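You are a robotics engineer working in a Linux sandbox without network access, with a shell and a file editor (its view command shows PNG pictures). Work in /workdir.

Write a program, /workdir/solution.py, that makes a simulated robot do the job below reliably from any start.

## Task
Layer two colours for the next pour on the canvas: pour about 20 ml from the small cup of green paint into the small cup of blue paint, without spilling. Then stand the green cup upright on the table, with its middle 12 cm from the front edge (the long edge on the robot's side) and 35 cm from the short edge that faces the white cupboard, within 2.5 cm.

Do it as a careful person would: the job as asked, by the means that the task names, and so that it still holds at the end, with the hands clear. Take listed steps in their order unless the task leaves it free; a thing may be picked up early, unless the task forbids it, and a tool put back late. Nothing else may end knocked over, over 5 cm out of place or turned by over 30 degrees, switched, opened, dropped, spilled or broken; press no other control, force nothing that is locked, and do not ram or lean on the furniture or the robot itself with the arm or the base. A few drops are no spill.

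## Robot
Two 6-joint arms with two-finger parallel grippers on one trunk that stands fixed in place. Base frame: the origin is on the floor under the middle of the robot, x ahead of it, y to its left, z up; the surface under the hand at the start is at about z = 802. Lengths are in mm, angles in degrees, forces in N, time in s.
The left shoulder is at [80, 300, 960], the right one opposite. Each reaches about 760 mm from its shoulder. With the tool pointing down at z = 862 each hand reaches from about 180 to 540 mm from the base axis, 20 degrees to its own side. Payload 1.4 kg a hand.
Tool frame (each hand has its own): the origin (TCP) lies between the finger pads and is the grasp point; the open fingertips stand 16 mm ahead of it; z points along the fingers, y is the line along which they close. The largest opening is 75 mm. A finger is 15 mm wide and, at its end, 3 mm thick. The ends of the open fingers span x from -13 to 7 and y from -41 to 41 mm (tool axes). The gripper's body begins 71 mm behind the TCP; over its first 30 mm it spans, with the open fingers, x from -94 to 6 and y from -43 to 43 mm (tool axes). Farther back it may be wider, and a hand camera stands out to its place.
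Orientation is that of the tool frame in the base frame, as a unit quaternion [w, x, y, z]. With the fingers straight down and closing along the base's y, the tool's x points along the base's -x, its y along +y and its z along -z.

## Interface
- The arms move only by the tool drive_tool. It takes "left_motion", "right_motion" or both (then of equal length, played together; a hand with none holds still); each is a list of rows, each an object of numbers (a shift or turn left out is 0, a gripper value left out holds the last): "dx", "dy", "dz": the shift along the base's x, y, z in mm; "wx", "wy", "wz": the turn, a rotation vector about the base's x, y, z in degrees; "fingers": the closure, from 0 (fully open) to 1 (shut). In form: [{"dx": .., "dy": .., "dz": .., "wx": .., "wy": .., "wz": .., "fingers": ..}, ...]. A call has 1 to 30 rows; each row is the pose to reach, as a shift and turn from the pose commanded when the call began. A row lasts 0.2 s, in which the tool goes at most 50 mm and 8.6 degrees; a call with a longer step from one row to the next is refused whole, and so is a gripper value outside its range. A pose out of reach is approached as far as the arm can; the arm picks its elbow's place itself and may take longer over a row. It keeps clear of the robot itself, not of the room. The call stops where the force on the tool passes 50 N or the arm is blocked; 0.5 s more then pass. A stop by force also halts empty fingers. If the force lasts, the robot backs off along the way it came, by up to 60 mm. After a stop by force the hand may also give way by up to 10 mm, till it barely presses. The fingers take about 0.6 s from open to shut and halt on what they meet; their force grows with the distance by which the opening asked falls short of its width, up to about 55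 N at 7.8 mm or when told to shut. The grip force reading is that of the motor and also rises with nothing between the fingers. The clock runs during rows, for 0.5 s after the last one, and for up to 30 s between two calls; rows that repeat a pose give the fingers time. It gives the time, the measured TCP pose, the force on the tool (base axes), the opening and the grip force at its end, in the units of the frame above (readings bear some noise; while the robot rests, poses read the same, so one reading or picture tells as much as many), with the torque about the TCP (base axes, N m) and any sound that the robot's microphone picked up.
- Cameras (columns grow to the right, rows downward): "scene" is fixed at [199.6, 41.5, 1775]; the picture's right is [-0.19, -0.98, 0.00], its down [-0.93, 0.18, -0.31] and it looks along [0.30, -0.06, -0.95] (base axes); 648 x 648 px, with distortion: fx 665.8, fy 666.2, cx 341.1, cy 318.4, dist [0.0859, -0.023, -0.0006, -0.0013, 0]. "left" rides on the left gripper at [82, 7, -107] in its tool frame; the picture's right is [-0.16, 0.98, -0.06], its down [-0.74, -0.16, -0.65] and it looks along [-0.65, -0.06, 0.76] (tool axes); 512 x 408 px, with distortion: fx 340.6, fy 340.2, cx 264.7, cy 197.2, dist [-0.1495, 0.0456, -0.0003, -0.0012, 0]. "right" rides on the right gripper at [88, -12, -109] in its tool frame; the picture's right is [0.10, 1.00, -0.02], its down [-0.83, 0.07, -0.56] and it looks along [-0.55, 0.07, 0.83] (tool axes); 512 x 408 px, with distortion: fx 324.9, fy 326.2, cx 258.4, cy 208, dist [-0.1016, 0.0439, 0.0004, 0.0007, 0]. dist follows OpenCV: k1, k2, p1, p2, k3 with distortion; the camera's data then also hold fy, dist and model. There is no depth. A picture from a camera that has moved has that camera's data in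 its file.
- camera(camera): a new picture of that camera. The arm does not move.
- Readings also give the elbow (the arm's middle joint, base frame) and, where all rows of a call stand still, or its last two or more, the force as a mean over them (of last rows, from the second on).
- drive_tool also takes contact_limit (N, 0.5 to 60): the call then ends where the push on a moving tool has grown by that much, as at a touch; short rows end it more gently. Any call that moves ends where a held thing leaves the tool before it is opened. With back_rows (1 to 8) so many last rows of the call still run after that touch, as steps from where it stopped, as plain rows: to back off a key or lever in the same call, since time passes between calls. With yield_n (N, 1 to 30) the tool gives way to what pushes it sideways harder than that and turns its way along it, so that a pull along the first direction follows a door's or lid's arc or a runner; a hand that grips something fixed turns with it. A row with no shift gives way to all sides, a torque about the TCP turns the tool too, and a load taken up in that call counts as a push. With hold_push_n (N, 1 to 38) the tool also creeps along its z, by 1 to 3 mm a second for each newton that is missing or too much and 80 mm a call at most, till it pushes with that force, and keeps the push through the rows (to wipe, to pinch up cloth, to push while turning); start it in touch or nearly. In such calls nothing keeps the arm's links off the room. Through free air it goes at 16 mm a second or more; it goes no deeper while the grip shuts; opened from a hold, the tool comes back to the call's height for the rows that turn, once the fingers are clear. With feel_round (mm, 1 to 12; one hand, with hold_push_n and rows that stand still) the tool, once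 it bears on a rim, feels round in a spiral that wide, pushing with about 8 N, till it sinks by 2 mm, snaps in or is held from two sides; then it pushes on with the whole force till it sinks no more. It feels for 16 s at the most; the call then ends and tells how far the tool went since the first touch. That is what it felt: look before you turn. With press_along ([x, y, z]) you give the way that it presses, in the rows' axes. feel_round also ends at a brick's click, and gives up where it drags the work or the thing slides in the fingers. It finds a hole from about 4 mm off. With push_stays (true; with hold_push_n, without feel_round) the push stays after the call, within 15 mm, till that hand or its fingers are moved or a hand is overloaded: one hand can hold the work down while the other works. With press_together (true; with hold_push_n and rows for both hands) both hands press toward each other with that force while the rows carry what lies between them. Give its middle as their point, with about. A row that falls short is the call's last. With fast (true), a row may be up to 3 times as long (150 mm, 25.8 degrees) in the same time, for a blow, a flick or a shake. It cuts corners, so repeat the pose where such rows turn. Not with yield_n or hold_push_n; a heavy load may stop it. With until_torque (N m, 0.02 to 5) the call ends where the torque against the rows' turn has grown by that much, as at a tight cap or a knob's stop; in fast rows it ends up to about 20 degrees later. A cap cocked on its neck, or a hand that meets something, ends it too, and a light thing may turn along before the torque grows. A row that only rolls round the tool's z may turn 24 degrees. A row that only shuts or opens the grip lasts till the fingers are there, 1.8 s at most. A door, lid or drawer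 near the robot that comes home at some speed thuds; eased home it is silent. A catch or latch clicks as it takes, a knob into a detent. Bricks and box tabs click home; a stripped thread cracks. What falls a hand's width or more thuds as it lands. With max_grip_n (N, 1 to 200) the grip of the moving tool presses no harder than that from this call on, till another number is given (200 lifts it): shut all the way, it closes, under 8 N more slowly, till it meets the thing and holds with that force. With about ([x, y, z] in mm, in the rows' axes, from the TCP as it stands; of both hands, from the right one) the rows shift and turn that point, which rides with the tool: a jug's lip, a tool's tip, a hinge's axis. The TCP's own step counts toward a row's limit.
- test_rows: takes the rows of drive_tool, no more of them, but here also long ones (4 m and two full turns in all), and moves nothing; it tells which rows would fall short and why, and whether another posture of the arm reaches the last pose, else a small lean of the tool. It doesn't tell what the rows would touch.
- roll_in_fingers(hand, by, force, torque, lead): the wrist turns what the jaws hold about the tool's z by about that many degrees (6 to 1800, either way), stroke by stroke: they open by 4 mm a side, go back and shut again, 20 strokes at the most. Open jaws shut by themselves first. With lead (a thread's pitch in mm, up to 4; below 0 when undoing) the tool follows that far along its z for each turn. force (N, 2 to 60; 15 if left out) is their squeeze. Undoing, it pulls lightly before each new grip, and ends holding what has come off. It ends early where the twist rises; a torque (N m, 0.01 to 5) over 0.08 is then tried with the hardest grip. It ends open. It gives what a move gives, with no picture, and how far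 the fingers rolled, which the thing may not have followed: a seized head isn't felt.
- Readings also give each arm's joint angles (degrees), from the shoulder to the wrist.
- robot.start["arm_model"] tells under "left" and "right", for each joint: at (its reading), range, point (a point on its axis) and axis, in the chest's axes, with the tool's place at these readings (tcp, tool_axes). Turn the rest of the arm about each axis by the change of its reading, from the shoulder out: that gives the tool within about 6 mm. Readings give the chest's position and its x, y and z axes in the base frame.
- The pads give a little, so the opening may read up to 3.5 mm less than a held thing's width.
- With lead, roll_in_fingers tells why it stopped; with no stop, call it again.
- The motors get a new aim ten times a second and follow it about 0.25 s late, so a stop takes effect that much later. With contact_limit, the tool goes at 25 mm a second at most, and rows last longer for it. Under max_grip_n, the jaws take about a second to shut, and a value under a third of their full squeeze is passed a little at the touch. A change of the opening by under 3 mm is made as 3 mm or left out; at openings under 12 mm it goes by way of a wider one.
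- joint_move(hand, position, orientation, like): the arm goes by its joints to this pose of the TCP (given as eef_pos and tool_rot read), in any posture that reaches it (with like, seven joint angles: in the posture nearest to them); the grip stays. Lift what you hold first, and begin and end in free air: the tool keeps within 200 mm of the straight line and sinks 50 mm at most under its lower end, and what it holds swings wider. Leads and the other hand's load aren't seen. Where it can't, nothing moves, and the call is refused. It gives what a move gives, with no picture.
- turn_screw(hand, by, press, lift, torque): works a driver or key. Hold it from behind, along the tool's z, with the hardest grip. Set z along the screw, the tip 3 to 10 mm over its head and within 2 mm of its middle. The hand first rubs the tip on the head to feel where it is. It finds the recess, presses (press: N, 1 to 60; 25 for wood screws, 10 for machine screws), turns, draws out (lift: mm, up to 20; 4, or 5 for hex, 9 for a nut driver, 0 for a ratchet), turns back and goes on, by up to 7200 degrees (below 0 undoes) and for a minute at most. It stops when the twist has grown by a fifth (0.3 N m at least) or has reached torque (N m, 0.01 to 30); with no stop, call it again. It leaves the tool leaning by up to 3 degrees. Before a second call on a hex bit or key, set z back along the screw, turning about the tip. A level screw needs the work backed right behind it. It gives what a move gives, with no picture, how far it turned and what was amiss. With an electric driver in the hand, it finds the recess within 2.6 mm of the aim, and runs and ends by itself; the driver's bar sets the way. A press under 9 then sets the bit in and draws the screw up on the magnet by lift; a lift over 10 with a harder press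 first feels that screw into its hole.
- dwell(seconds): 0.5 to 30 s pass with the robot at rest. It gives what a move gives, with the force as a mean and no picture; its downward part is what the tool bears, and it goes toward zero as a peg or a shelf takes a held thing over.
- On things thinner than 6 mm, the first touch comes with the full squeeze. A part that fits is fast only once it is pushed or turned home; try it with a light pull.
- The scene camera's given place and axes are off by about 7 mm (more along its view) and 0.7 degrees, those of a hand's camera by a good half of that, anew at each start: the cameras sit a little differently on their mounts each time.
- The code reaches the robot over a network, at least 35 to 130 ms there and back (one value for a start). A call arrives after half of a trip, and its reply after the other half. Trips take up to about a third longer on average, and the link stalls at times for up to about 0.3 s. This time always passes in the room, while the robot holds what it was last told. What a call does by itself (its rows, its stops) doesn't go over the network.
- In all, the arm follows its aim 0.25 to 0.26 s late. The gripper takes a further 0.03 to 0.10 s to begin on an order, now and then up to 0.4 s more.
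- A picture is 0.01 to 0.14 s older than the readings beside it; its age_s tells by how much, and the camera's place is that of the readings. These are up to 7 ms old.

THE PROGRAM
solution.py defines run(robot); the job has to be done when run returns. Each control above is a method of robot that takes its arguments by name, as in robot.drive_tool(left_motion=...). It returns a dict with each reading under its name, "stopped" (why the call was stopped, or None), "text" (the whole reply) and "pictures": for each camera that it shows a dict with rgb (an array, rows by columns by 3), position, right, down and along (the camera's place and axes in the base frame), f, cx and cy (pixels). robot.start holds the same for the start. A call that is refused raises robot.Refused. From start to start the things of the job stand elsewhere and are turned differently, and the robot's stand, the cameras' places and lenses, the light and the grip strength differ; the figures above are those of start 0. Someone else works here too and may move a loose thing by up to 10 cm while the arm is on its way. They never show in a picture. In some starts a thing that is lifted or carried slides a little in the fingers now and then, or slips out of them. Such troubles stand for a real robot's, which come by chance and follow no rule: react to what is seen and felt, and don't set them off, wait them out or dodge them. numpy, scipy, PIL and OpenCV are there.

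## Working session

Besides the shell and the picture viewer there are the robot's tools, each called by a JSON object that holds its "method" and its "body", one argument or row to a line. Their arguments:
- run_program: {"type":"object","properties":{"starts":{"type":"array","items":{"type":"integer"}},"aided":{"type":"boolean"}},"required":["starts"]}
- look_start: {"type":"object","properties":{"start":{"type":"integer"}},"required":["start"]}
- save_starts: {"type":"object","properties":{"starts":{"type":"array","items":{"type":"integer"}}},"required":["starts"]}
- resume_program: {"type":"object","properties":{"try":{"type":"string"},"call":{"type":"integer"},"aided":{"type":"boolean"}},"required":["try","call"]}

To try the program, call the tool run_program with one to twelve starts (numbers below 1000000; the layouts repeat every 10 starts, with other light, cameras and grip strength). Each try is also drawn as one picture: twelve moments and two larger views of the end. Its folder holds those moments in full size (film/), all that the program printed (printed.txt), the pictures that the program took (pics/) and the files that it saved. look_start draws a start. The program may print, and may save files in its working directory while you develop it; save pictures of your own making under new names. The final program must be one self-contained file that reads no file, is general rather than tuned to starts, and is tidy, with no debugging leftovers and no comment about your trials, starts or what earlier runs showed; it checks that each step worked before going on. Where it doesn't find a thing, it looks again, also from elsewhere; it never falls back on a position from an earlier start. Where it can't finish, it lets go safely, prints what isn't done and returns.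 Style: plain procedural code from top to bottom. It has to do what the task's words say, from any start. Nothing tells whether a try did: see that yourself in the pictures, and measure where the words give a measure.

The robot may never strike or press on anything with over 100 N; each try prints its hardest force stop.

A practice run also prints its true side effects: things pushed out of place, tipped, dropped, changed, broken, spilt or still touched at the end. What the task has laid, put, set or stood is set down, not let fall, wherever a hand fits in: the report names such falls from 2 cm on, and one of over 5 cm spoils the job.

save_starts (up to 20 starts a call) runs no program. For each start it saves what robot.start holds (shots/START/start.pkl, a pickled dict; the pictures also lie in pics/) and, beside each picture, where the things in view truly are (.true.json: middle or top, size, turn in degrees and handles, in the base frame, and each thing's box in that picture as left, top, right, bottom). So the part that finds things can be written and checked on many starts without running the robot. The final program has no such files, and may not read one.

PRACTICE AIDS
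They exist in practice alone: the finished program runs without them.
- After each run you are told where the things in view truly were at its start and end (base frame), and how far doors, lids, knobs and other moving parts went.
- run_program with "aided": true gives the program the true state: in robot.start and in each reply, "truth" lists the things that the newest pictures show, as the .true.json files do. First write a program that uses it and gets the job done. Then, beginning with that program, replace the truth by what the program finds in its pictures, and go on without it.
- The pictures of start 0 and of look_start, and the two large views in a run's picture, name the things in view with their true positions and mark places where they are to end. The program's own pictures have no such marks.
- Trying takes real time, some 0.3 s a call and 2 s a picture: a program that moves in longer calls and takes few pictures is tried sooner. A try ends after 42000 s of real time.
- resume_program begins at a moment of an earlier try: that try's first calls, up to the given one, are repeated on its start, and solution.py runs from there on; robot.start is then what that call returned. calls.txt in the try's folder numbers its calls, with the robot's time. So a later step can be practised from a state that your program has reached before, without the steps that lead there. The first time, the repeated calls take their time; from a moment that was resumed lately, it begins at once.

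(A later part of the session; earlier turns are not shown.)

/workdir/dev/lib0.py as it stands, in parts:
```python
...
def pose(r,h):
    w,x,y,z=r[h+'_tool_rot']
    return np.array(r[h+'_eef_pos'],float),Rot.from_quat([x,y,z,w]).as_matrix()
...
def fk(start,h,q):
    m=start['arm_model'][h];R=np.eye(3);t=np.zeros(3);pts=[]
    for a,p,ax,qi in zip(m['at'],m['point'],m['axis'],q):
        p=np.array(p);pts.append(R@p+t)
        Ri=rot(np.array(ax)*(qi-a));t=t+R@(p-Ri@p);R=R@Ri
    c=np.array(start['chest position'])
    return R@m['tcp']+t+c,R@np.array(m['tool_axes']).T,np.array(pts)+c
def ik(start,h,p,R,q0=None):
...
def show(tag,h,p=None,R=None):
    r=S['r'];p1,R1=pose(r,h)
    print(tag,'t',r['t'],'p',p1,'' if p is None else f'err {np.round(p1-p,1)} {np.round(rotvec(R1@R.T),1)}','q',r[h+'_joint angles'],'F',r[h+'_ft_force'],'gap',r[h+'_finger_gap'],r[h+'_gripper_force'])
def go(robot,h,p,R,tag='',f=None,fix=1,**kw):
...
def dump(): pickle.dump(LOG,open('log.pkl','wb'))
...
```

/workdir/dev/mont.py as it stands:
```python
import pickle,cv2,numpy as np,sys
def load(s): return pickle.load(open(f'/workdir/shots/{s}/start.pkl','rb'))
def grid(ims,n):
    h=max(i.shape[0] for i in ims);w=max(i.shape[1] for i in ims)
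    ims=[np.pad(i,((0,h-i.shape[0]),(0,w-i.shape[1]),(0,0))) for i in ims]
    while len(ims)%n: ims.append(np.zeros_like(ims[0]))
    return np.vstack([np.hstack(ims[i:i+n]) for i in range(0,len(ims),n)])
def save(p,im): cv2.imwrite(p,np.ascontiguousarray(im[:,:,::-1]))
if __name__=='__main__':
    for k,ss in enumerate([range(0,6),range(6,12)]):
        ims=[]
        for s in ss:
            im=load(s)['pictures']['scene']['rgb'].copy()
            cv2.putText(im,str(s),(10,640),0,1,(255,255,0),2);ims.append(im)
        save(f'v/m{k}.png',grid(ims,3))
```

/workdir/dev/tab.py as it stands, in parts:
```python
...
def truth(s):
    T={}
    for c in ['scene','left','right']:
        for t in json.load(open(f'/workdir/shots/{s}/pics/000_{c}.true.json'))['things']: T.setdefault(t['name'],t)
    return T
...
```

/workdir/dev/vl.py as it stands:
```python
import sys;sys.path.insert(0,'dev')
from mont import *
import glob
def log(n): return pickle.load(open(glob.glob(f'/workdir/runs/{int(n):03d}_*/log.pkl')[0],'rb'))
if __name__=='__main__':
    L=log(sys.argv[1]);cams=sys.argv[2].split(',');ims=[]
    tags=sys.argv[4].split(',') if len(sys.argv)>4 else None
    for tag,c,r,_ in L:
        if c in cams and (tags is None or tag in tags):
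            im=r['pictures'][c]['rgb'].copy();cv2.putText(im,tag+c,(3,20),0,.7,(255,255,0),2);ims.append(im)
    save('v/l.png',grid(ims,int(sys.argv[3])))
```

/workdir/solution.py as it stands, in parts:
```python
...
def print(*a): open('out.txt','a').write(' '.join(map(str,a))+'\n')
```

{"method": "run_program", "body": {
  "starts": [0,1,4,5],
  "aided": true
}}

```text
start 0: the program ran to its end; ended at 185 s after 156 calls; force stops 0; side effects: none; picture: runs/003_start0/film.png
truly, at the start (base frame, mm): green paint cup middle [702.0, -57.0, 828.0], turned -149.0 degrees; blue paint cup middle [481.0, 63.0, 828.0], turned -93.0 degrees; painting table middle [803.0, 292.0, 402.0], turned -96.0 degrees; sponge middle [528.0, -430.0, 818.0]; scale tare button middle [592.0, -370.0, 821.0], slid to -0.0 (shut 0.0, open 2.0); scale middle [622.0, -273.0, 811.0], turned -49.0 degrees; spray bottle trigger middle [687.0, -465.0, 969.0], turned to -0.0 degrees (shut 0.0, open 20.0); water spray bottle middle [697.0, -492.0, 907.0], turned -69.0 degrees; orange pot lid middle [754.0, -381.0, 844.0], turned to -0.0 degrees (shut 0.0, open 130.0); orange-lidded pot middle [755.0, -380.0, 822.0], turned -47.0 degrees; clear mixing cup middle [831.0, -316.0, 828.0], turned -99.0 degrees; clear mixing cup middle [828.0, -219.0, 828.0], turned -98.0 degrees
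truly, at the end (base frame, mm): green paint cup middle [702.0, -57.0, 828.0], turned -149.0 degrees; blue paint cup middle [481.0, 63.0, 828.0], turned -93.0 degrees; painting table middle [803.0, 292.0, 402.0], turned -96.0 degrees; sponge middle [528.0, -430.0, 818.0]; scale tare button middle [592.0, -370.0, 821.0], slid to -0.0 (shut 0.0, open 2.0); spray bottle trigger middle [687.0, -465.0, 969.0], turned to -0.0 degrees (shut 0.0, open 20.0); water spray bottle middle [697.0, -492.0, 907.0], turned -69.0 degrees; scale middle [622.0, -273.0, 811.0], turned -49.0 degrees
truly, parts that move: scale tare button slides from 0 (shut) to 2 (open) mm: -0 at the start, -0 to -0 on the way, -0 at the end; spray bottle trigger turns from 0 (shut) to 20 (open) degrees: -0 at the start, -0 to -0 on the way, -0 at the end; orange pot lid turns from 0 (shut) to 130 (open) degrees: -0 at the start, -0 to -0 on the way, -0 at the end; purple pot lid turns from 0 (shut) to 130 (open) degrees: -0 at the start, -0 to -0 on the way, -0 at the end

start 1: the program ran to its end; ended at 176 s after 156 calls; force stops 0; side effects: none; picture: runs/003_start1/film.png
truly, at the start (base frame, mm): green paint cup middle [742.0, 23.0, 826.0], turned -107.0 degrees; blue paint cup middle [498.0, 130.0, 826.0], turned 157.0 degrees; painting table middle [825.0, 336.0, 399.0], turned -92.0 degrees; sponge middle [596.0, -427.0, 816.0]; scale middle [673.0, -243.0, 808.0], turned -51.0 degrees
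truly, at the end (base frame, mm): green paint cup middle [742.0, 23.0, 826.0], turned -107.0 degrees; blue paint cup middle [498.0, 130.0, 826.0], turned 157.0 degrees; painting table middle [825.0, 336.0, 399.0], turned -92.0 degrees; sponge middle [596.0, -427.0, 816.0]; scale tare button middle [641.0, -340.0, 818.0], slid to -0.0 (shut 0.0, open 2.0); spray bottle trigger middle [770.0, -390.0, 966.0], turned to -0.0 degrees (shut 0.0, open 20.0)
truly, parts that move: scale tare button slides from 0 (shut) to 2 (open) mm: -0 at the start, -0 to -0 on the way, -0 at the end; orange pot lid turns from 0 (shut) to 130 (open) degrees: -0 at the start, -0 to -0 on the way, -0 at the end; spray bottle trigger turns from 0 (shut) to 20 (open) degrees: -0 at the start, -0 to -0 on the way, -0 at the end

start 4: the program ran to its end; ended at 172 s after 156 calls; force stops 0; side effects: none; picture: runs/003_start4/film.png
truly, at the start (base frame, mm): green paint cup middle [696.0, 99.0, 826.0], turned -23.0 degrees; blue paint cup middle [568.0, 147.0, 826.0], turned -140.0 degrees; painting table middle [809.0, 433.0, 400.0], turned -86.0 degrees; scale tare button middle [648.0, -245.0, 819.0], slid to -0.0 (shut 0.0, open 2.0); sponge middle [657.0, -341.0, 816.0]; scale middle [703.0, -158.0, 809.0], turned -65.0 degrees; spray bottle trigger middle [823.0, -332.0, 967.0], turned to -0.0 degrees (shut 0.0, open 20.0); water spray bottle middle [826.0, -361.0, 905.0], turned -83.0 degrees
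truly, at the end (base frame, mm): green paint cup middle [696.0, 99.0, 826.0], turned -23.0 degrees; blue paint cup middle [568.0, 147.0, 826.0], turned -140.0 degrees; painting table middle [809.0, 433.0, 400.0], turned -86.0 degrees; sponge middle [657.0, -341.0, 816.0]; scale tare button middle [648.0, -245.0, 819.0], slid to -0.0 (shut 0.0, open 2.0)
truly, parts that move: scale tare button slides from 0 (shut) to 2 (open) mm: -0 at the start, -0 to -0 on the way, -0 at the end; spray bottle trigger turns from 0 (shut) to 20 (open) degrees: -0 at the start, -0 to -0 on the way, -0 at the end; orange pot lid turns from 0 (shut) to 130 (open) degrees: -0 at the start, -0 to -0 on the way, -0 at the end

start 5: the program ran to its end; ended at 173 s after 156 calls; force stops 0; side effects: none; picture: runs/003_start5/film.png
truly, at the start (base frame, mm): green paint cup middle [694.0, -96.0, 831.0], turned 71.0 degrees; blue paint cup middle [488.0, 51.0, 831.0], turned 4.0 degrees; painting table middle [840.0, 248.0, 405.0], turned -94.0 degrees; scale tare button middle [615.0, -395.0, 824.0], slid to -0.0 (shut 0.0, open 2.0); scale middle [684.0, -320.0, 814.0], turned -75.0 degrees; sponge middle [661.0, -500.0, 821.0]; water spray bottle middle [770.0, -504.0, 910.0], turned -61.0 degrees
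truly, at the end (base frame, mm): green paint cup middle [694.0, -96.0, 831.0], turned 71.0 degrees; blue paint cup middle [488.0, 51.0, 831.0], turned 4.0 degrees; painting table middle [840.0, 248.0, 405.0], turned -94.0 degrees; scale tare button middle [615.0, -395.0, 824.0], slid to -0.0 (shut 0.0, open 2.0); sponge middle [661.0, -500.0, 821.0]; spray bottle trigger middle [756.0, -479.0, 972.0], turned to -0.0 degrees (shut 0.0, open 20.0); scale middle [684.0, -320.0, 814.0], turned -75.0 degrees
truly, parts that move: scale tare button slides from 0 (shut) to 2 (open) mm: -0 at the start, -0 to -0 on the way, -0 at the end; spray bottle trigger turns from 0 (shut) to 20 (open) degrees: -0 at the start, -0 to -0 on the way, -0 at the end; orange pot lid turns from 0 (shut) to 130 (open) degrees: -0 at the start, -0 to -0 on the way, -0 at the end
```

```bash
cd /workdir; cat >> dev/vl.py <<'E'
def logs(n,s): return pickle.load(open(f'/workdir/runs/{int(n):03d}_start{s}/log.pkl','rb'))
E
python3 - <<'E'
import sys;sys.path.insert(0,'dev')
from vl import *
ims=[]
for s in [0,1,4,5]:
    L={(t,c):r['pictures'][c] for t,c,r,_ in logs(3,s)}
    for k in [('tips','left'),('tips2','right'),('e0','right'),('e1','right'),('e2','right'),('e3','right')]:
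        ims.append(cv2.resize(L[k]['rgb'][::-1,::-1],None,fx=.62,fy=.62,interpolation=cv2.INTER_AREA))
save('v/l.png',grid(ims,6))
E
```

```text
(no output)
```

View /workdir/v/l.png

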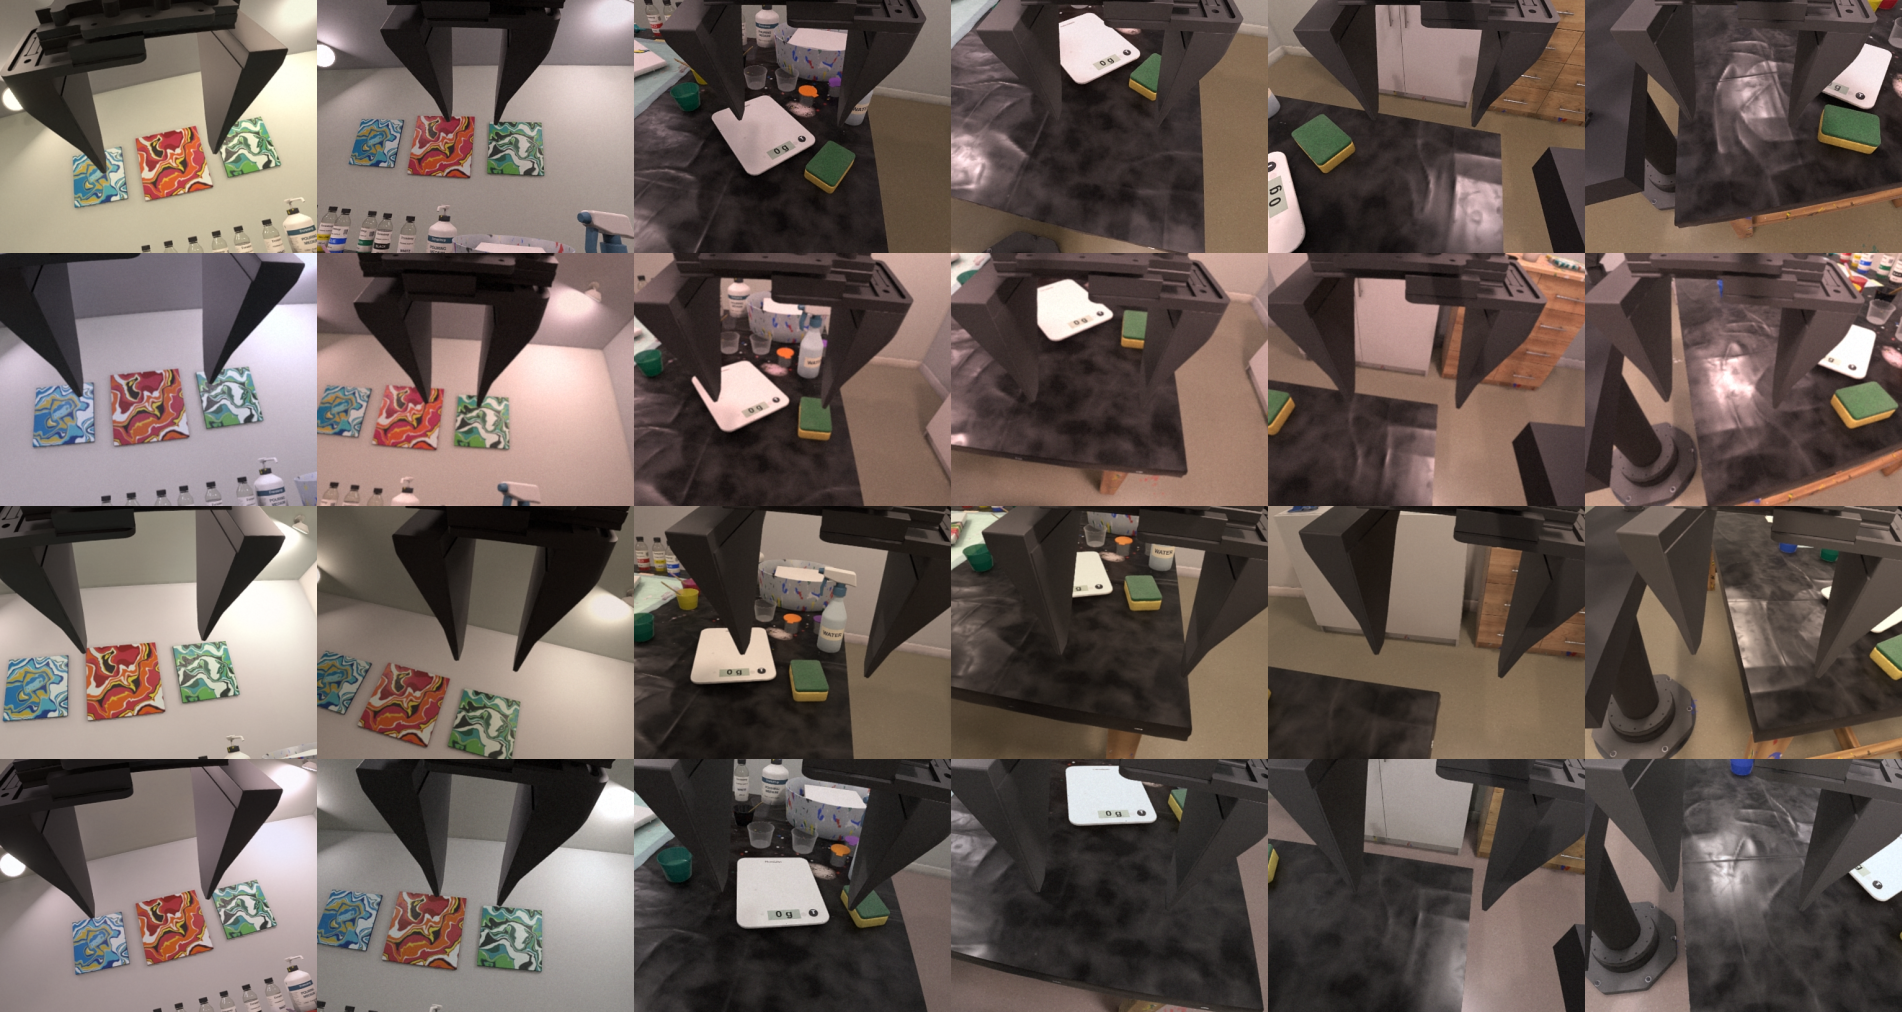

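```bash
cd /workdir; mkdir -p src; cat > src/a_head.py <<'E'
"""Pour 20 ml of green paint onto the blue paint, then stand the green cup at its measured place."""
import cv2
import numpy as np
from scipy.ndimage import gaussian_filter1d
from scipy.optimize import brentq, least_squares
from scipy.spatial.transform import Rotation

CUP_HEIGHT = 52.0
FOOT_RADIUS = 26.0
WALL_SLOPE = 0.148
LIP = 1.2
RIM_RADIUS = 35.0 - LIP
HUES = {"green": (128, 180), "blue": (208, 250)}
UP = np.array([0.0, 0.0, 1.0])
E
cat > src/b_geom.py <<'E'


# ---------------------------------------------------------------- geometry

def rot(vector):
    """Rotation matrix of a rotation vector in degrees."""
    return cv2.Rodrigues(np.radians(np.asarray(vector, float)))[0]


def turn_of(matrix):
    """Rotation vector, in degrees, of a rotation matrix or a frame."""
    return np.degrees(Rotation.from_matrix(matrix[:3, :3]).as_rotvec())


def frame(place=(0, 0, 0), axes=np.eye(3)):
    result = np.eye(4)
    result[:3, :3], result[:3, 3] = axes, place
    return result


def inverse(pose):
    return frame(-pose[:3, :3].T @ pose[:3, 3], pose[:3, :3].T)


def apply(pose, points):
    return np.asarray(points, float) @ pose[:3, :3].T + pose[:3, 3]


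def unit(vectors):
    return vectors / np.maximum(np.linalg.norm(vectors, axis=-1, keepdims=True), 1e-9)


def ring(radius, height, angles):
    return np.stack([radius * np.cos(angles), radius * np.sin(angles), height + 0 * angles], axis=-1)


def lean_of(pose):
    """Angle between a frame's z axis and the vertical."""
    return np.degrees(np.arccos(np.clip(pose[2, 2], -1, 1)))


# ---------------------------------------------------------------- cameras

def camera_frame(picture):
    """The camera's frame as the picture's own data give it."""
    u, _, vt = np.linalg.svd(np.array([picture["right"], picture["down"], picture["along"]], float).T)
    return frame(picture["position"], u @ vt)


def lens(picture):
    matrix = np.array([[picture["f"], 0, picture["cx"]], [0, picture.get("fy", picture["f"]), picture["cy"]], [0, 0, 1]])
    return matrix, np.asarray(picture.get("dist", np.zeros(5)), float)


def project(picture, points):
    """Pixels of points given in the camera's frame."""
    matrix, (k1, k2, p1, p2, k3) = lens(picture)
    depth = np.maximum(points[..., 2], 5.0)
    x, y = points[..., 0] / depth, points[..., 1] / depth
    r2 = np.minimum(x * x + y * y, 1.6)
    gain = 1 + r2 * (k1 + r2 * (k2 + r2 * k3)) + 2 * (p1 * y + p2 * x)
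    return np.stack([x * gain + p2 * r2, y * gain + p1 * r2], axis=-1) * np.diag(matrix)[:2] + matrix[:2, 2]


def rays(picture, pixels):
    """Viewing directions of pixels in the camera's frame."""
    flat = cv2.undistortPoints(np.asarray(pixels, float).reshape(-1, 1, 2), *lens(picture))[:, 0]
    return unit(np.c_[flat, np.ones(len(flat))])


def sample(image, pixels):
    """Values of a float image at a two-dimensional array of pixels; zero outside it."""
    return cv2.remap(image, pixels.astype(np.float32), None, cv2.INTER_LINEAR)


def fill_hull(image, pixels, value):
    hull = cv2.convexHull(np.round(np.clip(pixels, -9000, 9000) * 8).astype(np.int32))
    cv2.fillConvexPoly(image, hull, value, shift=3)


def clear_of_hand(picture, tool_in_camera, gap):
    """1 where the hand's own fingers and body leave its camera's view free."""
    free = np.ones(picture["rgb"].shape[:2], np.float32)
    parts = [[(x, y, z) for x in (-85, -4) for y in (-60, 60) for z in (-71, -100)]]
    for side in (-1, 1):
        for sections in zip(FINGER_SECTIONS, FINGER_SECTIONS[1:]):
            parts.append([(x, side * (gap / 2 + y), z) for z, back, front, thick in sections
                          for x in (back, front) for y in (0, thick)])
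    for part in parts:
        fill_hull(free, project(picture, apply(tool_in_camera, part)), 0)
    return cv2.erode(free, np.ones((HAND_MARGIN, HAND_MARGIN), np.uint8))
FINGER_SECTIONS = [(17, -4, 5, 3), (0, -13, 5, 6), (-25, -25, 3, 12), (-71, -55, 0, 30)]
HAND_MARGIN = 17
E
cat > src/c_cup.py <<'E'


# ---------------------------------------------------------------- seeing the cups

def colour_mask(picture, colour):
    """From 0 to 1, how well each pixel fits a paint's colour."""
    smooth = cv2.GaussianBlur(picture["rgb"].astype(np.float32) / 255, (0, 0), 0.7)
    hue, saturation, value = cv2.split(cv2.cvtColor(smooth, cv2.COLOR_RGB2HSV))
    low, high = HUES[colour]
    return (np.clip(np.minimum(hue - low, high - hue) / 8 + 0.5, 0, 1) * np.clip((saturation - 0.25) / 0.15, 0, 1)
            * np.clip((value * saturation - 0.04) / 0.04, 0, 1))


def cup_silhouette(picture, cup):
    """Mask of the pixels that a cup covers; cup is the frame of its foot in the camera's frame."""
    angles = np.linspace(0, 2 * np.pi, 40)
    points = np.r_[ring(FOOT_RADIUS, 0, angles), ring(RIM_RADIUS + LIP, CUP_HEIGHT - LIP, angles)]
    mask = np.zeros(picture["rgb"].shape[:2], np.float32)
    fill_hull(mask, project(picture, apply(cup, points)), 1)
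    return mask


def cup_outline(cup):
    """Points of the cup's outline as the camera sees it, and their outward normals, in the cup's frame."""
    eye = inverse(cup)[:3, 3]
    facing = np.arctan2(eye[1], eye[0])
    half = np.arccos(np.clip((FOOT_RADIUS + WALL_SLOPE * eye[2]) / np.hypot(eye[0], eye[1]), -1, 1))
    angles = np.linspace(-np.pi, np.pi, 80, endpoint=False)
    points, normals = [], []
    for radius, height, way in ((RIM_RADIUS, CUP_HEIGHT - LIP, 1), (FOOT_RADIUS - LIP, LIP, -1)):
        above = np.sign(eye[2] - height)
        arc = facing + angles[way * above * (np.abs(angles) - half) >= 0]
        middle = ring(radius, height, arc)
        normal = unit(np.cross(ring(1, 0, arc + np.pi / 2), eye - middle)) * above
        points.append(middle + LIP * normal)
        normals.append(normal)
    if half > 0.6:
        heights = np.linspace(4, CUP_HEIGHT - 10, 16)
        for angle in (facing - half, facing + half):
            points.append(ring(FOOT_RADIUS + WALL_SLOPE * heights, heights, angle + 0 * heights))
            normals.append(ring(1, -WALL_SLOPE, angle + 0 * heights))
    return np.concatenate(points), np.concatenate(normals)


def peak(scores):
    """Place of each row's maximum, between the samples, and its height."""
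    rows = np.arange(len(scores))
    best = np.clip(scores.argmax(axis=1), 1, scores.shape[1] - 2)
    before, top, after = (scores[rows, best + shift] for shift in (-1, 0, 1))
    return best + np.clip((after - before) / np.maximum(2 * (2 * top - before - after), 1e-6), -1, 1), top


def nudged(cup, change):
    """A cup's frame after a shift (mm) and a tilt (degrees) about its own middle."""
    middle = UP * CUP_HEIGHT / 2
    return cup @ frame(middle + change[:3], rot([change[3], change[4], 0])) @ frame(-middle)


def fit_cup(picture, mask, free, guess, spread):
    """Fit the cup's outline to the edges of its colour, near a guess that is good to spread (mm, degrees).

    Gives the cup's frame, the edge points that bear it out, and their share of the visible outline.
    """
    rgb = picture["rgb"].astype(np.float32)
    size = picture["f"] * RIM_RADIUS / np.linalg.norm(guess[:3, 3])
    change = np.zeros(5)
    for reach in (0.3, 0.2, 0.1, 0.05, 0.03):
        points, normals = cup_outline(nudged(guess, change))
        pixels = project(picture, apply(nudged(guess, change), points))
        outward = unit(project(picture, apply(nudged(guess, change), points + 0.1 * normals)) - pixels)
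        width = np.ceil(max(reach * size, 2)) + 3
        steps = np.arange(-width, width + 0.1, 0.5)
        lines = pixels[:, None] + outward[:, None] * steps[:, None]
        slope = np.linalg.norm(gaussian_filter1d(sample(rgb, lines), 1.5, axis=1, order=1), axis=2)[:, 6:-6]
        colour = sample(mask, lines)
        place, strength = peak(np.sqrt(slope) * colour[:, :-12] * (1.15 - colour[:, 12:]))
        place = peak(slope * (np.abs(np.arange(slope.shape[1]) - place[:, None]) < 3))[0]
        edges = pixels + outward * (steps[6] + 0.5 * place[:, None])
        visible = sample(free, lines)[:, np.abs(steps) <= 4].min(axis=1) > 0.9
        good = visible & (strength > 0.5) & (sample(free, edges[None])[0] > 0.9)
        if good.sum() < 20:
            return None

        def misses(trial):
            return ((project(picture, apply(nudged(guess, trial), points)) - edges) * outward).sum(axis=1)

        weight = good.astype(float)
        for _ in range(3):
            change = least_squares(lambda x: np.r_[weight * misses(x), x / spread], change, method="lm").x
            weight = good / (1 + (misses(change) / max(0.3 * reach * size, 1.0)) ** 2)
    good &= np.abs(misses(change)) < 1.3
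    return {"cup": nudged(guess, change), "points": points[good], "edges": edges[good], "outward": outward[good],
            "share": good.sum() / visible.sum(), "whole": good.mean()}


def find_cup_near(picture, colour, free, guess, spread, search):
    """Find a cup up to search degrees away from where it is expected in a picture."""
    mask = colour_mask(picture, colour)
    shape = cup_silhouette(picture, guess)
    if shape.sum() < 100:
        return None
    border = cv2.dilate(shape, np.ones((15, 15), np.uint8))
    x, y, w, h = cv2.boundingRect(border.astype(np.uint8))
    pad = int(picture["f"] * np.radians(search))
    evidence = np.pad((2 * mask - 1) * free, pad)[y:y + h + 2 * pad, x:x + w + 2 * pad]
    match = cv2.matchTemplate(evidence, (2 * shape - border)[y:y + h, x:x + w], cv2.TM_CCORR)
    shift = np.array(cv2.minMaxLoc(match)[3]) - pad
    middle = np.array([x + w / 2, y + h / 2])
    swing = np.degrees(np.cross(*rays(picture, [middle, middle + shift])))
    centre = apply(guess, UP * CUP_HEIGHT / 2)
    fit = fit_cup(picture, mask, free, frame(rot(swing) @ centre - centre) @ guess, np.repeat(spread, [3, 2]))
    return fit if fit and fit["share"] > 0.6 and fit["whole"] > 0.4 else None
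E
cat > dev/t1.py <<'E'
import sys,time;sys.path.insert(0,'dev')
from vl import *;from tab import truth
for f in ['a_head','b_geom','c_cup']: exec(open(f'src/{f}.py').read())
def toolf(r,h):
    w,x,y,z=r[h+'_tool_rot'];return frame(r[h+'_eef_pos'],Rotation.from_quat([x,y,z,w]).as_matrix())
if __name__=='__main__':
  OBS=[];ims=[]
  for s in [0,1,4,5]:
    T=truth(s);n=0;t0=time.time()
    for tag,h,r,rd in logs(3,s):
        if tag[0]!='c': continue
        p=r['pictures'][h];C=camera_frame(p);free=clear_of_hand(p,inverse(C)@toolf(rd,h),75);im=p['rgb'].copy();im[cv2.Canny((free*255).astype(np.uint8),1,1)>0]=255
        for col in ['green','blue']:
            W=frame(np.array(T[col+' paint cup']['centre'])-[0,0,26])
            f=find_cup_near(p,col,free,inverse(C)@W,(30,6),12)
            if f:
                OBS.append(dict(s=s,h=h,tag=tag,col=col,W=W,fit=f,p=p,rd=rd));n+=1
                for q in f['edges']: cv2.circle(im,tuple(map(int,np.round(q))),1,(255,0,0),-1)
        if s==1 and int(tag[1:])<6: ims.append(cv2.resize(im,None,fx=.75,fy=.75))
    print(s,n,time.time()-t0)
  pickle.dump(OBS,open('dev/obs.pkl','wb'));save('v/l.png',grid(ims,4))
  print(np.percentile([o['fit']['share'] for o in OBS],[5,25,50,75]))
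E
python3 dev/t1.py
```

```text
0 62 2.97916316986084
1 61 3.1347622871398926
4 83 3.8574278354644775
5 57 2.717052936553955
[0.69642857 0.82142857 0.91666667 0.98214286]
```

View /workdir/v/l.png

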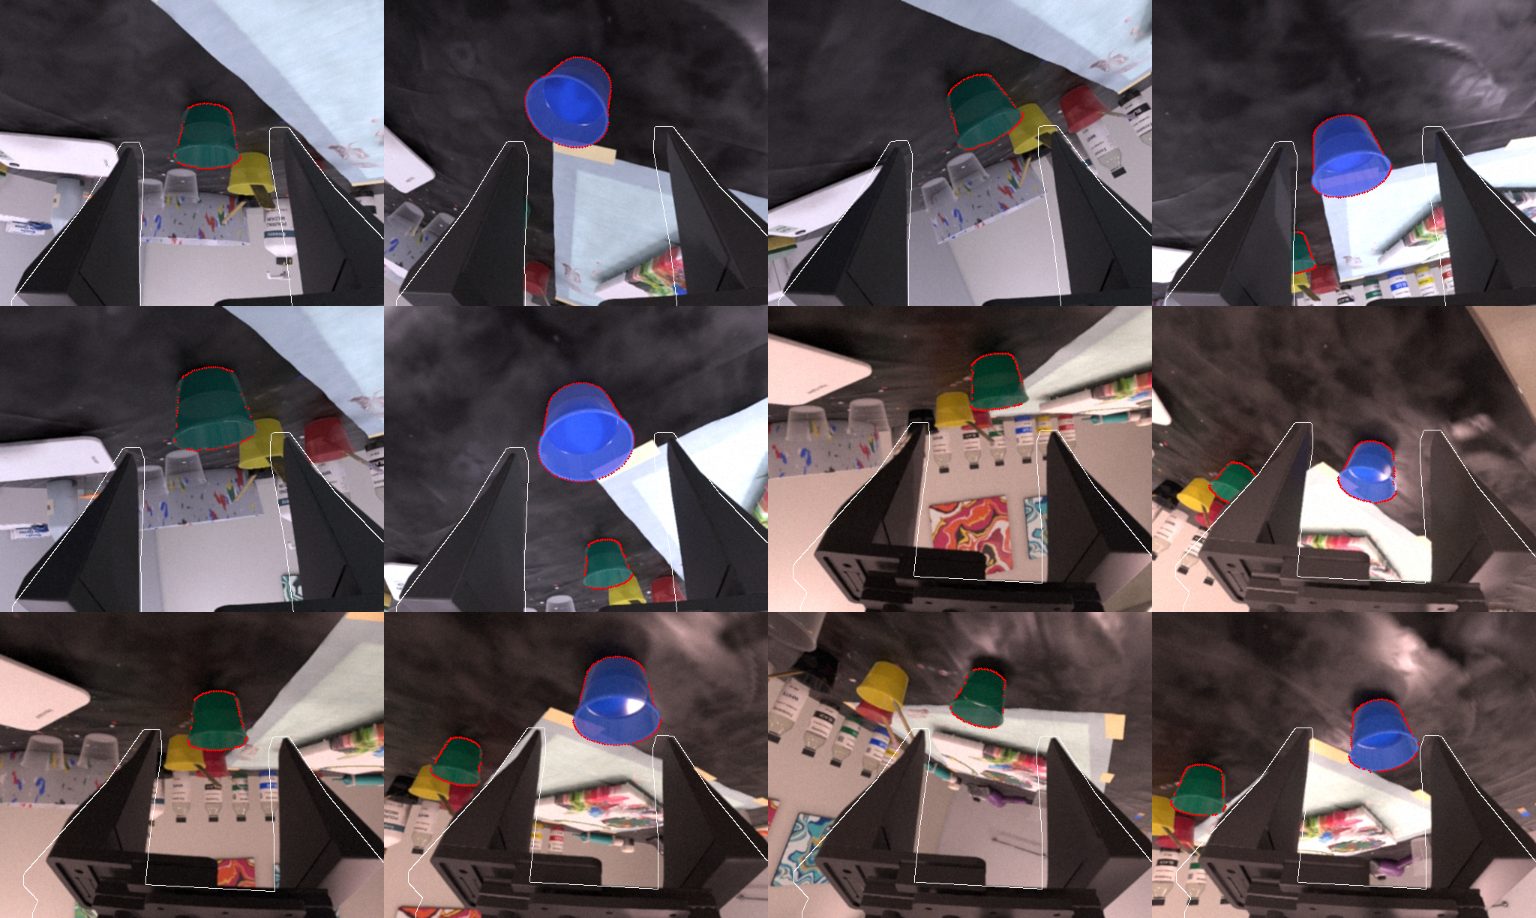

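```bash
cd /workdir; cat > dev/t2.py <<'E'
import sys,time;sys.path.insert(0,'dev')
from t1 import *
from lib0 import fk
np.set_printoptions(precision=2,suppress=True,linewidth=200)
OBS=pickle.load(open('dev/obs.pkl','rb'))
def res(o,C):
    f=o['fit'];return ((project(o['p'],apply(inverse(C)@o['W'],f['points']))-f['edges'])*f['outward']).sum(1)
# shape: mean residual (mm) by part with per-picture pose
from collections import defaultdict
P=defaultdict(list)
for o in OBS: P[o['s'],o['h'],o['tag']].append(o)
A=[];B=[]
for k,os in P.items():
    if len(os)<2: continue
    C0=camera_frame(os[0]['p'])
    F=lambda x: np.concatenate([res(o,C0@frame(x[:3],rot(x[3:]))) for o in os])
    s=least_squares(F,np.zeros(6));C=C0@frame(s.x[:3],rot(s.x[3:]));Js=[]
    for o in os:
        f=o['fit'];pts=f['points'];z=pts[:,2];rad=unit(pts*[1,1,0]);top=z>48;bot=z<3;side=~top&~bot
        ds=[rad*top[:,None],UP*top[:,None],rad*bot[:,None],rad*(side*(1-z/52))[:,None],rad*(side*z/52)[:,None]]
        T=inverse(C)@o['W'];b=project(o['p'],apply(T,pts))
        Js.append(np.array([((project(o['p'],apply(T,pts+d))-b)*f['outward']).sum(1) for d in ds]+[np.ones(len(z))*(o['col']=='green'),np.ones(len(z))*(o['col']=='blue')]).T)
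    Js=np.vstack(Js);J=s.jac;N=np.eye(len(J))-J@np.linalg.pinv(J);A.append(N@Js);B.append(-s.fun)
A=np.vstack(A);B=np.concatenate(B)
for n in (5,7):
    x=np.linalg.lstsq(A[:,:n],B,rcond=None)[0];print('rimR,H,footR,side0,side52,pxg,pxb',x,B.std(),(B-A[:,:n]@x).std())
def chain(st,h,q):
    m=st['arm_model'][h];T=frame(st['chest position']);pts=[];axs=[]
    for a,p,ax,qi in zip(m['at'],m['point'],m['axis'],q):
        pts.append(apply(T,p));axs.append(T[:3,:3]@ax);R=rot(np.array(ax)*(qi-a));T=T@frame(p-R@p,R)
    u,_,vt=np.linalg.svd(np.array(m['tool_axes']).T)
    return T@frame(m['tcp'],u@vt),np.array(pts),np.array(axs)
def torque(T,pts,axs):
    ms=[(1,(pts[1]+pts[3])/2,1.4),(3,(pts[3]+pts[4])/2,.95),(4,pts[5],.45),(5,pts[6],.4),(6,apply(T,[-40,0,-95]),.6)]
    return np.array([sum(np.cross(c-pts[j],[0,0,-9.81e-3*m])@axs[j] for i,c,m in ms if i>=j) for j in range(7)])
idx=[0,1,3,4,5,6]
if __name__=='__main__':
 for model in (0,1):
  for s in [0,1,4,5]:
    st=load(s)
    for h in ['left','right']:
        os=[o for o in OBS if o['s']==s and o['h']==h]
        for o in os:
            o['q']=np.array(o['rd'][h+'_joint angles']);T,pts,axs=chain(st,h,o['q']);o['tau']=torque(T,pts,axs);o['M']=inverse(T)@camera_frame(o['p'])
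        def F(x):
            r=[]
            for o in os:
                q=o['q'].copy();q[idx]+=x[:6]+model*x[12:18]*o['tau'][idx]
                r.append(res(o,chain(st,h,q)[0]@frame(x[6:9])@o['M']@frame([0,0,0],rot(x[9:12])))/5)
            return np.r_[np.concatenate(r),x/np.repeat([4,2.5,.3,2],[6,3,3,6])]
        r=least_squares(F,np.zeros(18));print(s,h[0],round(r.fun[:-18].std()*5,2),r.x[:6],r.x[6:12],r.x[13:] if model else '')
 print(np.mean([o['tau'] for o in OBS],0),np.std([o['tau'] for o in OBS],0))
E
python3 dev/t2.py
```

```text
rimR,H,footR,side0,side52,pxg,pxb [ 0.69 -0.01  0.55  0.67  0.59] 0.6268969897247311 0.5800285323135623
rimR,H,footR,side0,side52,pxg,pxb [ 0.75 -0.06  0.5   0.53  0.37  0.18  1.55] 0.6268969897247311 0.5341084754247748
0 l 3.45 [-1.05  3.06 -2.15  5.13 -1.2  -1.71] [-10.9    1.24  -1.18   0.84   0.78   0.58] 
0 r 1.46 [ 1.33  0.06  0.57 -0.36  4.07  1.93] [ 3.34  0.97 -0.73 -0.01 -0.26 -0.24] 
1 l 3.31 [-0.1   2.28 -3.35  6.06  1.85  0.48] [-10.03   0.51  11.88   0.42  -0.97  -0.86] 
1 r 3.03 [ 0.67  1.26 -1.81  3.21  2.74  0.02] [-2.14 -6.    6.57 -0.28  0.18  0.41] 
4 l 1.5 [ 0.63 -0.22  0.75 -0.4   1.94 -0.32] [-2.94  2.01  2.12 -0.36  0.51  0.29] 
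4 r 2.7 [ 0.43  0.35  0.25 -2.74 -0.66 -2.16] [ 7.34  6.77 -2.67 -0.9  -0.39 -0.58] 
5 l 1.85 [ 0.35  1.23 -1.56  2.19  1.41 -2.63] [-1.7  -2.15 10.02 -0.04  0.03  0.11] 
5 r 1.87 [ 0.46  0.06  0.05 -1.21  0.64  1.73] [-4.69 10.13  0.95 -0.24 -0.58 -0.74] 
0 l 2.5 [-0.07  6.77 -6.64  7.54  0.61 -1.12] [-0.67  5.41  9.71 -0.83  0.46  0.  ] [-0.18 -0.16  2.14 -2.82  0.18]
0 r 1.45 [ 1.38 -0.22  0.44 -0.19  4.13  1.96] [ 3.07  1.07  0.95  0.04 -0.3  -0.27] [ 0.01  0.01  0.18  0.69 -0.22]
1 l 2.64 [-0.35  2.13 -0.38  4.26  0.8   0.11] [-9.47  1.6  18.31  0.21 -0.46 -0.52] [-0.03 -0.58  2.73 -0.12 -0.53]
1 r 2.91 [ 0.58 -1.93  4.77  0.26  2.59  0.12] [-1.6  -5.23 12.57 -0.23  0.21  0.4 ] [ 0.13 -0.78  2.13  0.77 -0.26]
4 l 1.34 [ 0.69 -0.92  1.64 -1.06  1.92 -0.32] [-3.41  2.23  4.61 -0.22  0.57  0.33] [ 0.05 -0.19  1.21  0.57  0.37]
4 r 2.41 [ 0.39 -5.27  4.02 -4.13 -0.75 -2.25] [ 5.79  5.84  3.46 -0.59 -0.2  -0.41] [ 0.26  0.   -0.31  2.83 -1.04]
5 l 1.57 [ 0.36  2.22  3.13  0.5   1.57 -2.61] [-1.3  -2.51  7.25 -0.27 -0.    0.08] [-0.03 -0.84  1.22 -2.5  -0.27]
5 r 1.6 [ 0.52 -0.38  2.1  -1.67  0.69  1.78] [-3.94  9.07 -1.59 -0.35 -0.45 -0.62] [ 0.03 -0.21 -0.59 -0.37  0.6 ]
[ 0.    9.96  0.    5.61  0.92 -0.    0.  ] [0.   2.15 0.   0.24 0.25 0.15 0.01]
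```

```bash
cd /workdir; cat > dev/t3.py <<'E'
import sys,time;sys.path.insert(0,'dev')
from t2 import *
for s in [0,1,4,5]:
  for h in ['left','right']:
    rr=[];sc=[]
    for k,os in P.items():
        if k[:2]==(s,h) and len(os)==2 and min(o['fit']['whole'] for o in os)>.7:
            C0=camera_frame(os[0]['p'])
            F=lambda x: np.concatenate([res(o,C0@frame(x[:3],rot(x[3:]))) for o in os])
            x=least_squares(F,np.zeros(6)).x;C=C0@frame(x[:3],rot(x[3:]))
            sc.append([np.linalg.norm(apply(o['fit']['cup'],[0,0,26]))/np.linalg.norm(apply(inverse(C)@o['W'],[0,0,26])) for o in os])
            T0=toolf(os[0]['rd'],h);T=C@inverse(C0)@T0
            rr.append(np.r_[np.array(os[0]['rd'][h+'_joint angles'])[idx].round(),T[:3,3]-T0[:3,3],turn_of(inverse(T0)@T)])
    print(s,h,len(sc),np.mean(sc,0),np.std(sc,0))
    if (s,h) in [(0,'left'),(4,'right')]: print(np.array(rr).round(1)[np.argsort(np.array(rr)[:,3])])
    else: print('   ',np.mean(rr,0)[6:],np.std(rr,0)[6:])
E
python3 dev/t3.py
```

```text
rimR,H,footR,side0,side52,pxg,pxb [ 0.69 -0.01  0.55  0.67  0.59] 0.6268969897247311 0.5800285323135623
rimR,H,footR,side0,side52,pxg,pxb [ 0.75 -0.06  0.5   0.53  0.37  0.18  1.55] 0.6268969897247311 0.5341084754247748
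0 left 4 [1.01 1.  ] [0. 0.]
[[ 10.   12.  105.   41.   60.  -22.    6.5   2.  -14.3   3.4   3.9  -3.4]
 [ 17.    9.  100.   47.   73.  -12.    6.6   4.9 -16.3   2.3   5.   -1.8]
 [ 27.   28.   79.   57.   87.   18.    7.   14.2 -13.9  -0.6   5.9   0.2]
 [  7.   31.   72.   76.   59.  -23.    4.2  -2.3  -9.1   2.9   3.5  -3. ]]
0 right 7 [0.99 1.  ] [0.01 0.  ]
    [-0.7  -0.77 -4.49  3.97 -0.73  0.85] [0.93 0.77 2.22 0.38 1.22 0.17]
1 left 7 [1.01 1.  ] [0.01 0.  ]
    [ 11.65   5.99 -18.28  -0.35   3.87   0.22] [2.84 6.55 1.5  0.8  0.63 1.64]
1 right 8 [1. 1.] [0.02 0.  ]
    [  8.01  -3.16 -12.19   2.89   2.38  -0.58] [1.93 2.93 1.76 0.67 0.96 0.53]
4 left 7 [1. 1.] [0.01 0.  ]
    [ 5.65  3.12 -1.57 -1.7  -0.46  0.85] [1.78 3.07 1.45 0.24 0.68 0.6 ]
4 right 6 [1.01 0.99] [0.   0.01]
[[ 29.   41.   73.   20.   83.   -3.  -12.1  14.5   4.    2.5  -3.1  -1.9]
 [ 40.   34.   78.   32.   86.   -4.   -8.9  17.2  -5.    1.2  -4.7  -1.5]
 [ 32.   52.   49.   42.   90.    5.  -10.4  11.7  -3.    0.4  -4.8  -1.1]
 [ 21.   56.   43.   43.   66.  -37.  -10.2   7.   10.1   3.5   0.7  -3.2]
 [ 53.   42.   63.   43.  114.    2.   -6.3  17.3  -7.7   0.7  -3.4   0.1]
 [ 29.   52.   49.   47.   63.  -18.   -9.9  11.2  -0.7   3.1  -3.1  -2.8]]
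5 left 8 [1.01 1.  ] [0.01 0.  ]
    [  4.93  -3.52 -12.55  -1.58   1.44   3.05] [2.64 3.16 0.52 0.5  0.27 0.75]
5 right 3 [0.99 1.  ] [0.01 0.  ]
    [-2.61 19.26 -5.33  2.38 -1.88  2.3 ] [1.62 0.81 5.4  0.23 0.65 0.72]
```

```bash
cd /workdir; sed -i 's/^FOOT_RADIUS.*/FOOT_RADIUS = 26.5/; s/^RIM_RADIUS.*/RIM_RADIUS = 34.4/' src/a_head.py; python3 dev/t1.py | tail -1; cat > dev/t4.py <<'E'
import sys,time;sys.path.insert(0,'dev')
from t2 import *
for model in (1,2,3):
  for s in [0,1,4,5]:
    st=load(s)
    for h in ['left','right']:
        os=[o for o in OBS if o['s']==s and o['h']==h and o['fit']['whole']>.6]
        for o in os:
            o['q']=np.array(o['rd'][h+'_joint angles']);T,pts,axs=chain(st,h,o['q']);o['tau']=torque(T,pts,axs);o['M']=inverse(T)@camera_frame(o['p'])
        qm=np.mean([o['q'] for o in os],0)
        def F(x):
            r=[]
            for o in os:
                q=o['q'].copy();d=np.radians(q-qm)[idx];q[idx]+=x[:6]+x[12:18]*d+x[18:]*[0,0,d*d,np.tanh(o['tau'][idx]/.05)][model]
                r.append(res(o,chain(st,h,q)[0]@frame(x[6:9])@o['M']@frame([0,0,0],rot(x[9:12])))/5)
            return np.r_[np.concatenate(r),x/np.repeat([4,2.5,.3,3,2],[6,3,3,6,6])]
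        r=least_squares(F,np.zeros(24),method='lm');print(s,h[0],round(r.fun[:-24].std()*5,2),r.x[:6].round(1),r.x[6:12].round(1),r.x[12:18].round(1),r.x[18:].round(1) if model>1 else '')
E
python3 dev/t4.py
```

```text
[0.69642857 0.8125     0.91964286 0.98585839]
rimR,H,footR,side0,side52,pxg,pxb [ 0.14 -0.12  0.1   0.23  0.15] 0.5913654037162606 0.5844416273574804
rimR,H,footR,side0,side52,pxg,pxb [ 0.13 -0.28 -0.03  0.01 -0.12  0.24  1.6 ] 0.5913654037162606 0.5397789680643313
0 l 2.81 [-0.1  6.8 -9.3  9.9  0.3 -1.5] [ 0.9  5.4  1.5 -0.9  0.6  0.1] [ 0.8  0.2  1.6  0.1  2.9 -0.3] 
0 r 0.88 [ 1.2  1.2 -0.7  0.2  4.1  1.5] [ 3.2  0.5 -5.  -0.2 -0.1 -0.1] [-0.9 -0.3  0.2  0.5 -0.3 -0.2] 
1 l 2.56 [-0.3  5.6 -5.9  6.1  1.   0.1] [-4.8  2.4  1.  -0.8 -0.3 -0.3] [-3.3  1.1  2.3  1.6 -0.5  0.3] 
1 r 1.69 [-0.4  3.1 -3.   2.6  1.8 -0.9] [-2.1  1.6 -2.4 -0.7 -0.3 -0.3] [-2.2  1.4  1.2  0.9 -0.5 -0.2] 
4 l 1.11 [ 0.7  0.9 -0.4  0.1  1.9 -0.6] [-2.3  3.8 -2.5 -0.6  0.4  0.1] [-0.6 -0.7 -0.2 -0.1  0.2 -0.6] 
4 r 2.26 [ 0.4 -3.1  5.2 -4.8 -0.7 -2.6] [ 4.9  3.3  4.6 -0.5  0.2  0. ] [ 0.8  2.5  0.5  0.1 -0.9  0.6] 
5 l 1.57 [ 0.4  2.2 -2.   1.8  1.6 -2.6] [-0.9 -3.   3.6 -0.2  0.   0.1] [-0.5  0.9  1.1  0.7  0.7  0.5] 
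5 r 1.35 [ 0.5 -1.2  3.6 -4.8  0.7  1.9] [-3.9  8.3 -3.7 -0.3 -0.3 -0.5] [ 0.3 -0.8 -0.9  0.4  0.7  0.3] 
0 l 2.03 [ 0.1  5.  -6.2  7.6  1.1 -1.2] [-2.8  4.   0.9 -0.4  0.2 -0.1] [ 0.4 -1.7 -0.7 -1.   2.9 -0.7] [-4.5  2.4 -0.1  0.6 -3.6  0.1]
0 r 0.87 [ 1.2  1.2 -0.7  0.3  4.1  1.6] [ 3.1  0.5 -4.9 -0.2 -0.1 -0.1] [-0.9 -0.2  0.2  0.5 -0.4 -0.2] [-0.1 -0.3  0.1 -0.   0.  -1. ]
1 l 1.83 [-0.2  4.4 -5.1  6.1  1.3 -0.1] [-4.7  1.5  7.8 -0.9 -0.3 -0.3] [-3.1  0.4  1.4  0.3 -1.  -0.1] [-4.8  1.1  0.2 -0.6 -3.5 -0.4]
1 r 1.54 [-0.1  2.1 -1.   1.1  2.2 -0.7] [-3.1 -0.  -2.3 -0.5 -0.1 -0. ] [-2.2 -0.3 -0.3  0.4 -0.7 -0.1] [-0.7  4.  -0.   0.2 -1.3 -0.5]
4 l 1.09 [ 0.8  0.8 -0.1 -0.3  2.1 -0.7] [-2.5  3.8 -3.1 -0.5  0.3  0.1] [-0.8 -0.9 -0.4 -0.1  0.1 -0.3] [-0.7 -0.2  0.1 -0.  -0.5  1.4]
4 r 1.95 [ 0.3 -3.5  6.  -5.2 -1.  -2.9] [ 3.4  5.1  5.1 -0.4 -0.  -0.2] [ 1.3  2.4  0.4  0.4 -0.6  0.7] [ 2.5  6.4 -2.4  2.3  3.1  4.7]
5 l 1.42 [ 0.4  1.7 -1.7  1.7  1.5 -2.6] [-1.4 -2.2  5.1 -0.  -0.1 -0. ] [-0.5  0.6  0.7  0.4  0.5  0.2] [-2.3  0.6  0.2  0.1 -0.8 -0.2]
5 r 1.29 [ 0.5 -1.4  4.1 -5.3  0.6  1.9] [-3.7  7.9 -3.  -0.3 -0.4 -0.5] [ 0.2 -0.8 -1.1  0.2  0.6  0.7] [-0.3 -2.6  1.  -0.4  0.2 -0.8]
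0 l 2.8 [-0.1  5.4 -7.2  7.5  0.3 -1.1] [ 0.3  5.5  1.1 -1.   0.6  0.1] [ 0.8  0.2  1.5  0.1  2.6 -0.7] [ 0.   1.3 -1.8  2.2 -0.1  3.8]
0 r 0.87 [ 1.2  0.9 -0.5  0.2  4.1  1.5] [ 2.8  0.7 -5.  -0.2 -0.1 -0.1] [-0.9 -0.3  0.2  0.4 -0.4 -0.4] [ 0.   0.2 -0.1  0.   0.  -1.4]
1 l 2.52 [-0.3  4.5 -4.4  4.3  1.1  0.3] [-4.9  3.2 -1.  -0.6 -0.4 -0.5] [-3.5  1.   2.2  1.7 -0.   0.6] [ 0.   1.1 -1.1  1.1  0.1 -3.9]
1 r 1.68 [-0.4  2.4 -2.3  2.   1.8 -0.9] [-2.3  1.7 -2.2 -0.6 -0.3 -0.3] [-2.2  1.2  1.   0.8 -0.1 -0.5] [ 0.   0.6 -0.6  0.5  0.1 -1.7]
4 l 1.1 [ 0.7  0.7 -0.3 -0.   1.9 -0.6] [-2.4  3.8 -2.9 -0.6  0.4  0.1] [-0.7 -0.7 -0.2 -0.1  0.3 -0.8] [ 0.   0.2 -0.1 -0.   0.  -1. ]
4 r 2.15 [ 0.4 -2.2  3.6 -3.4 -0.4 -2.6] [ 4.9  3.8  4.6 -0.5  0.1 -0.1] [ 0.6  1.4 -0.1 -0.1 -2.4  0.4] [ 0.  -0.6  0.9 -0.8 -0.5  0.6]
5 l 1.57 [ 0.4  1.8 -1.5  1.3  1.6 -2.6] [-0.9 -3.   3.2 -0.1  0.   0.1] [-0.6  0.8  1.   0.7  1.   0.5] [ 0.   0.4 -0.4  0.3  0.1 -1.3]
5 r 1.27 [ 0.5 -1.2  3.2 -4.   0.6  1.7] [-3.4  8.5 -2.4 -0.4 -0.4 -0.6] [ 0.3 -0.8 -1.1  0.2  0.9  0.4] [ 0.  -0.3  0.8 -1.   0.2  2.1]
```

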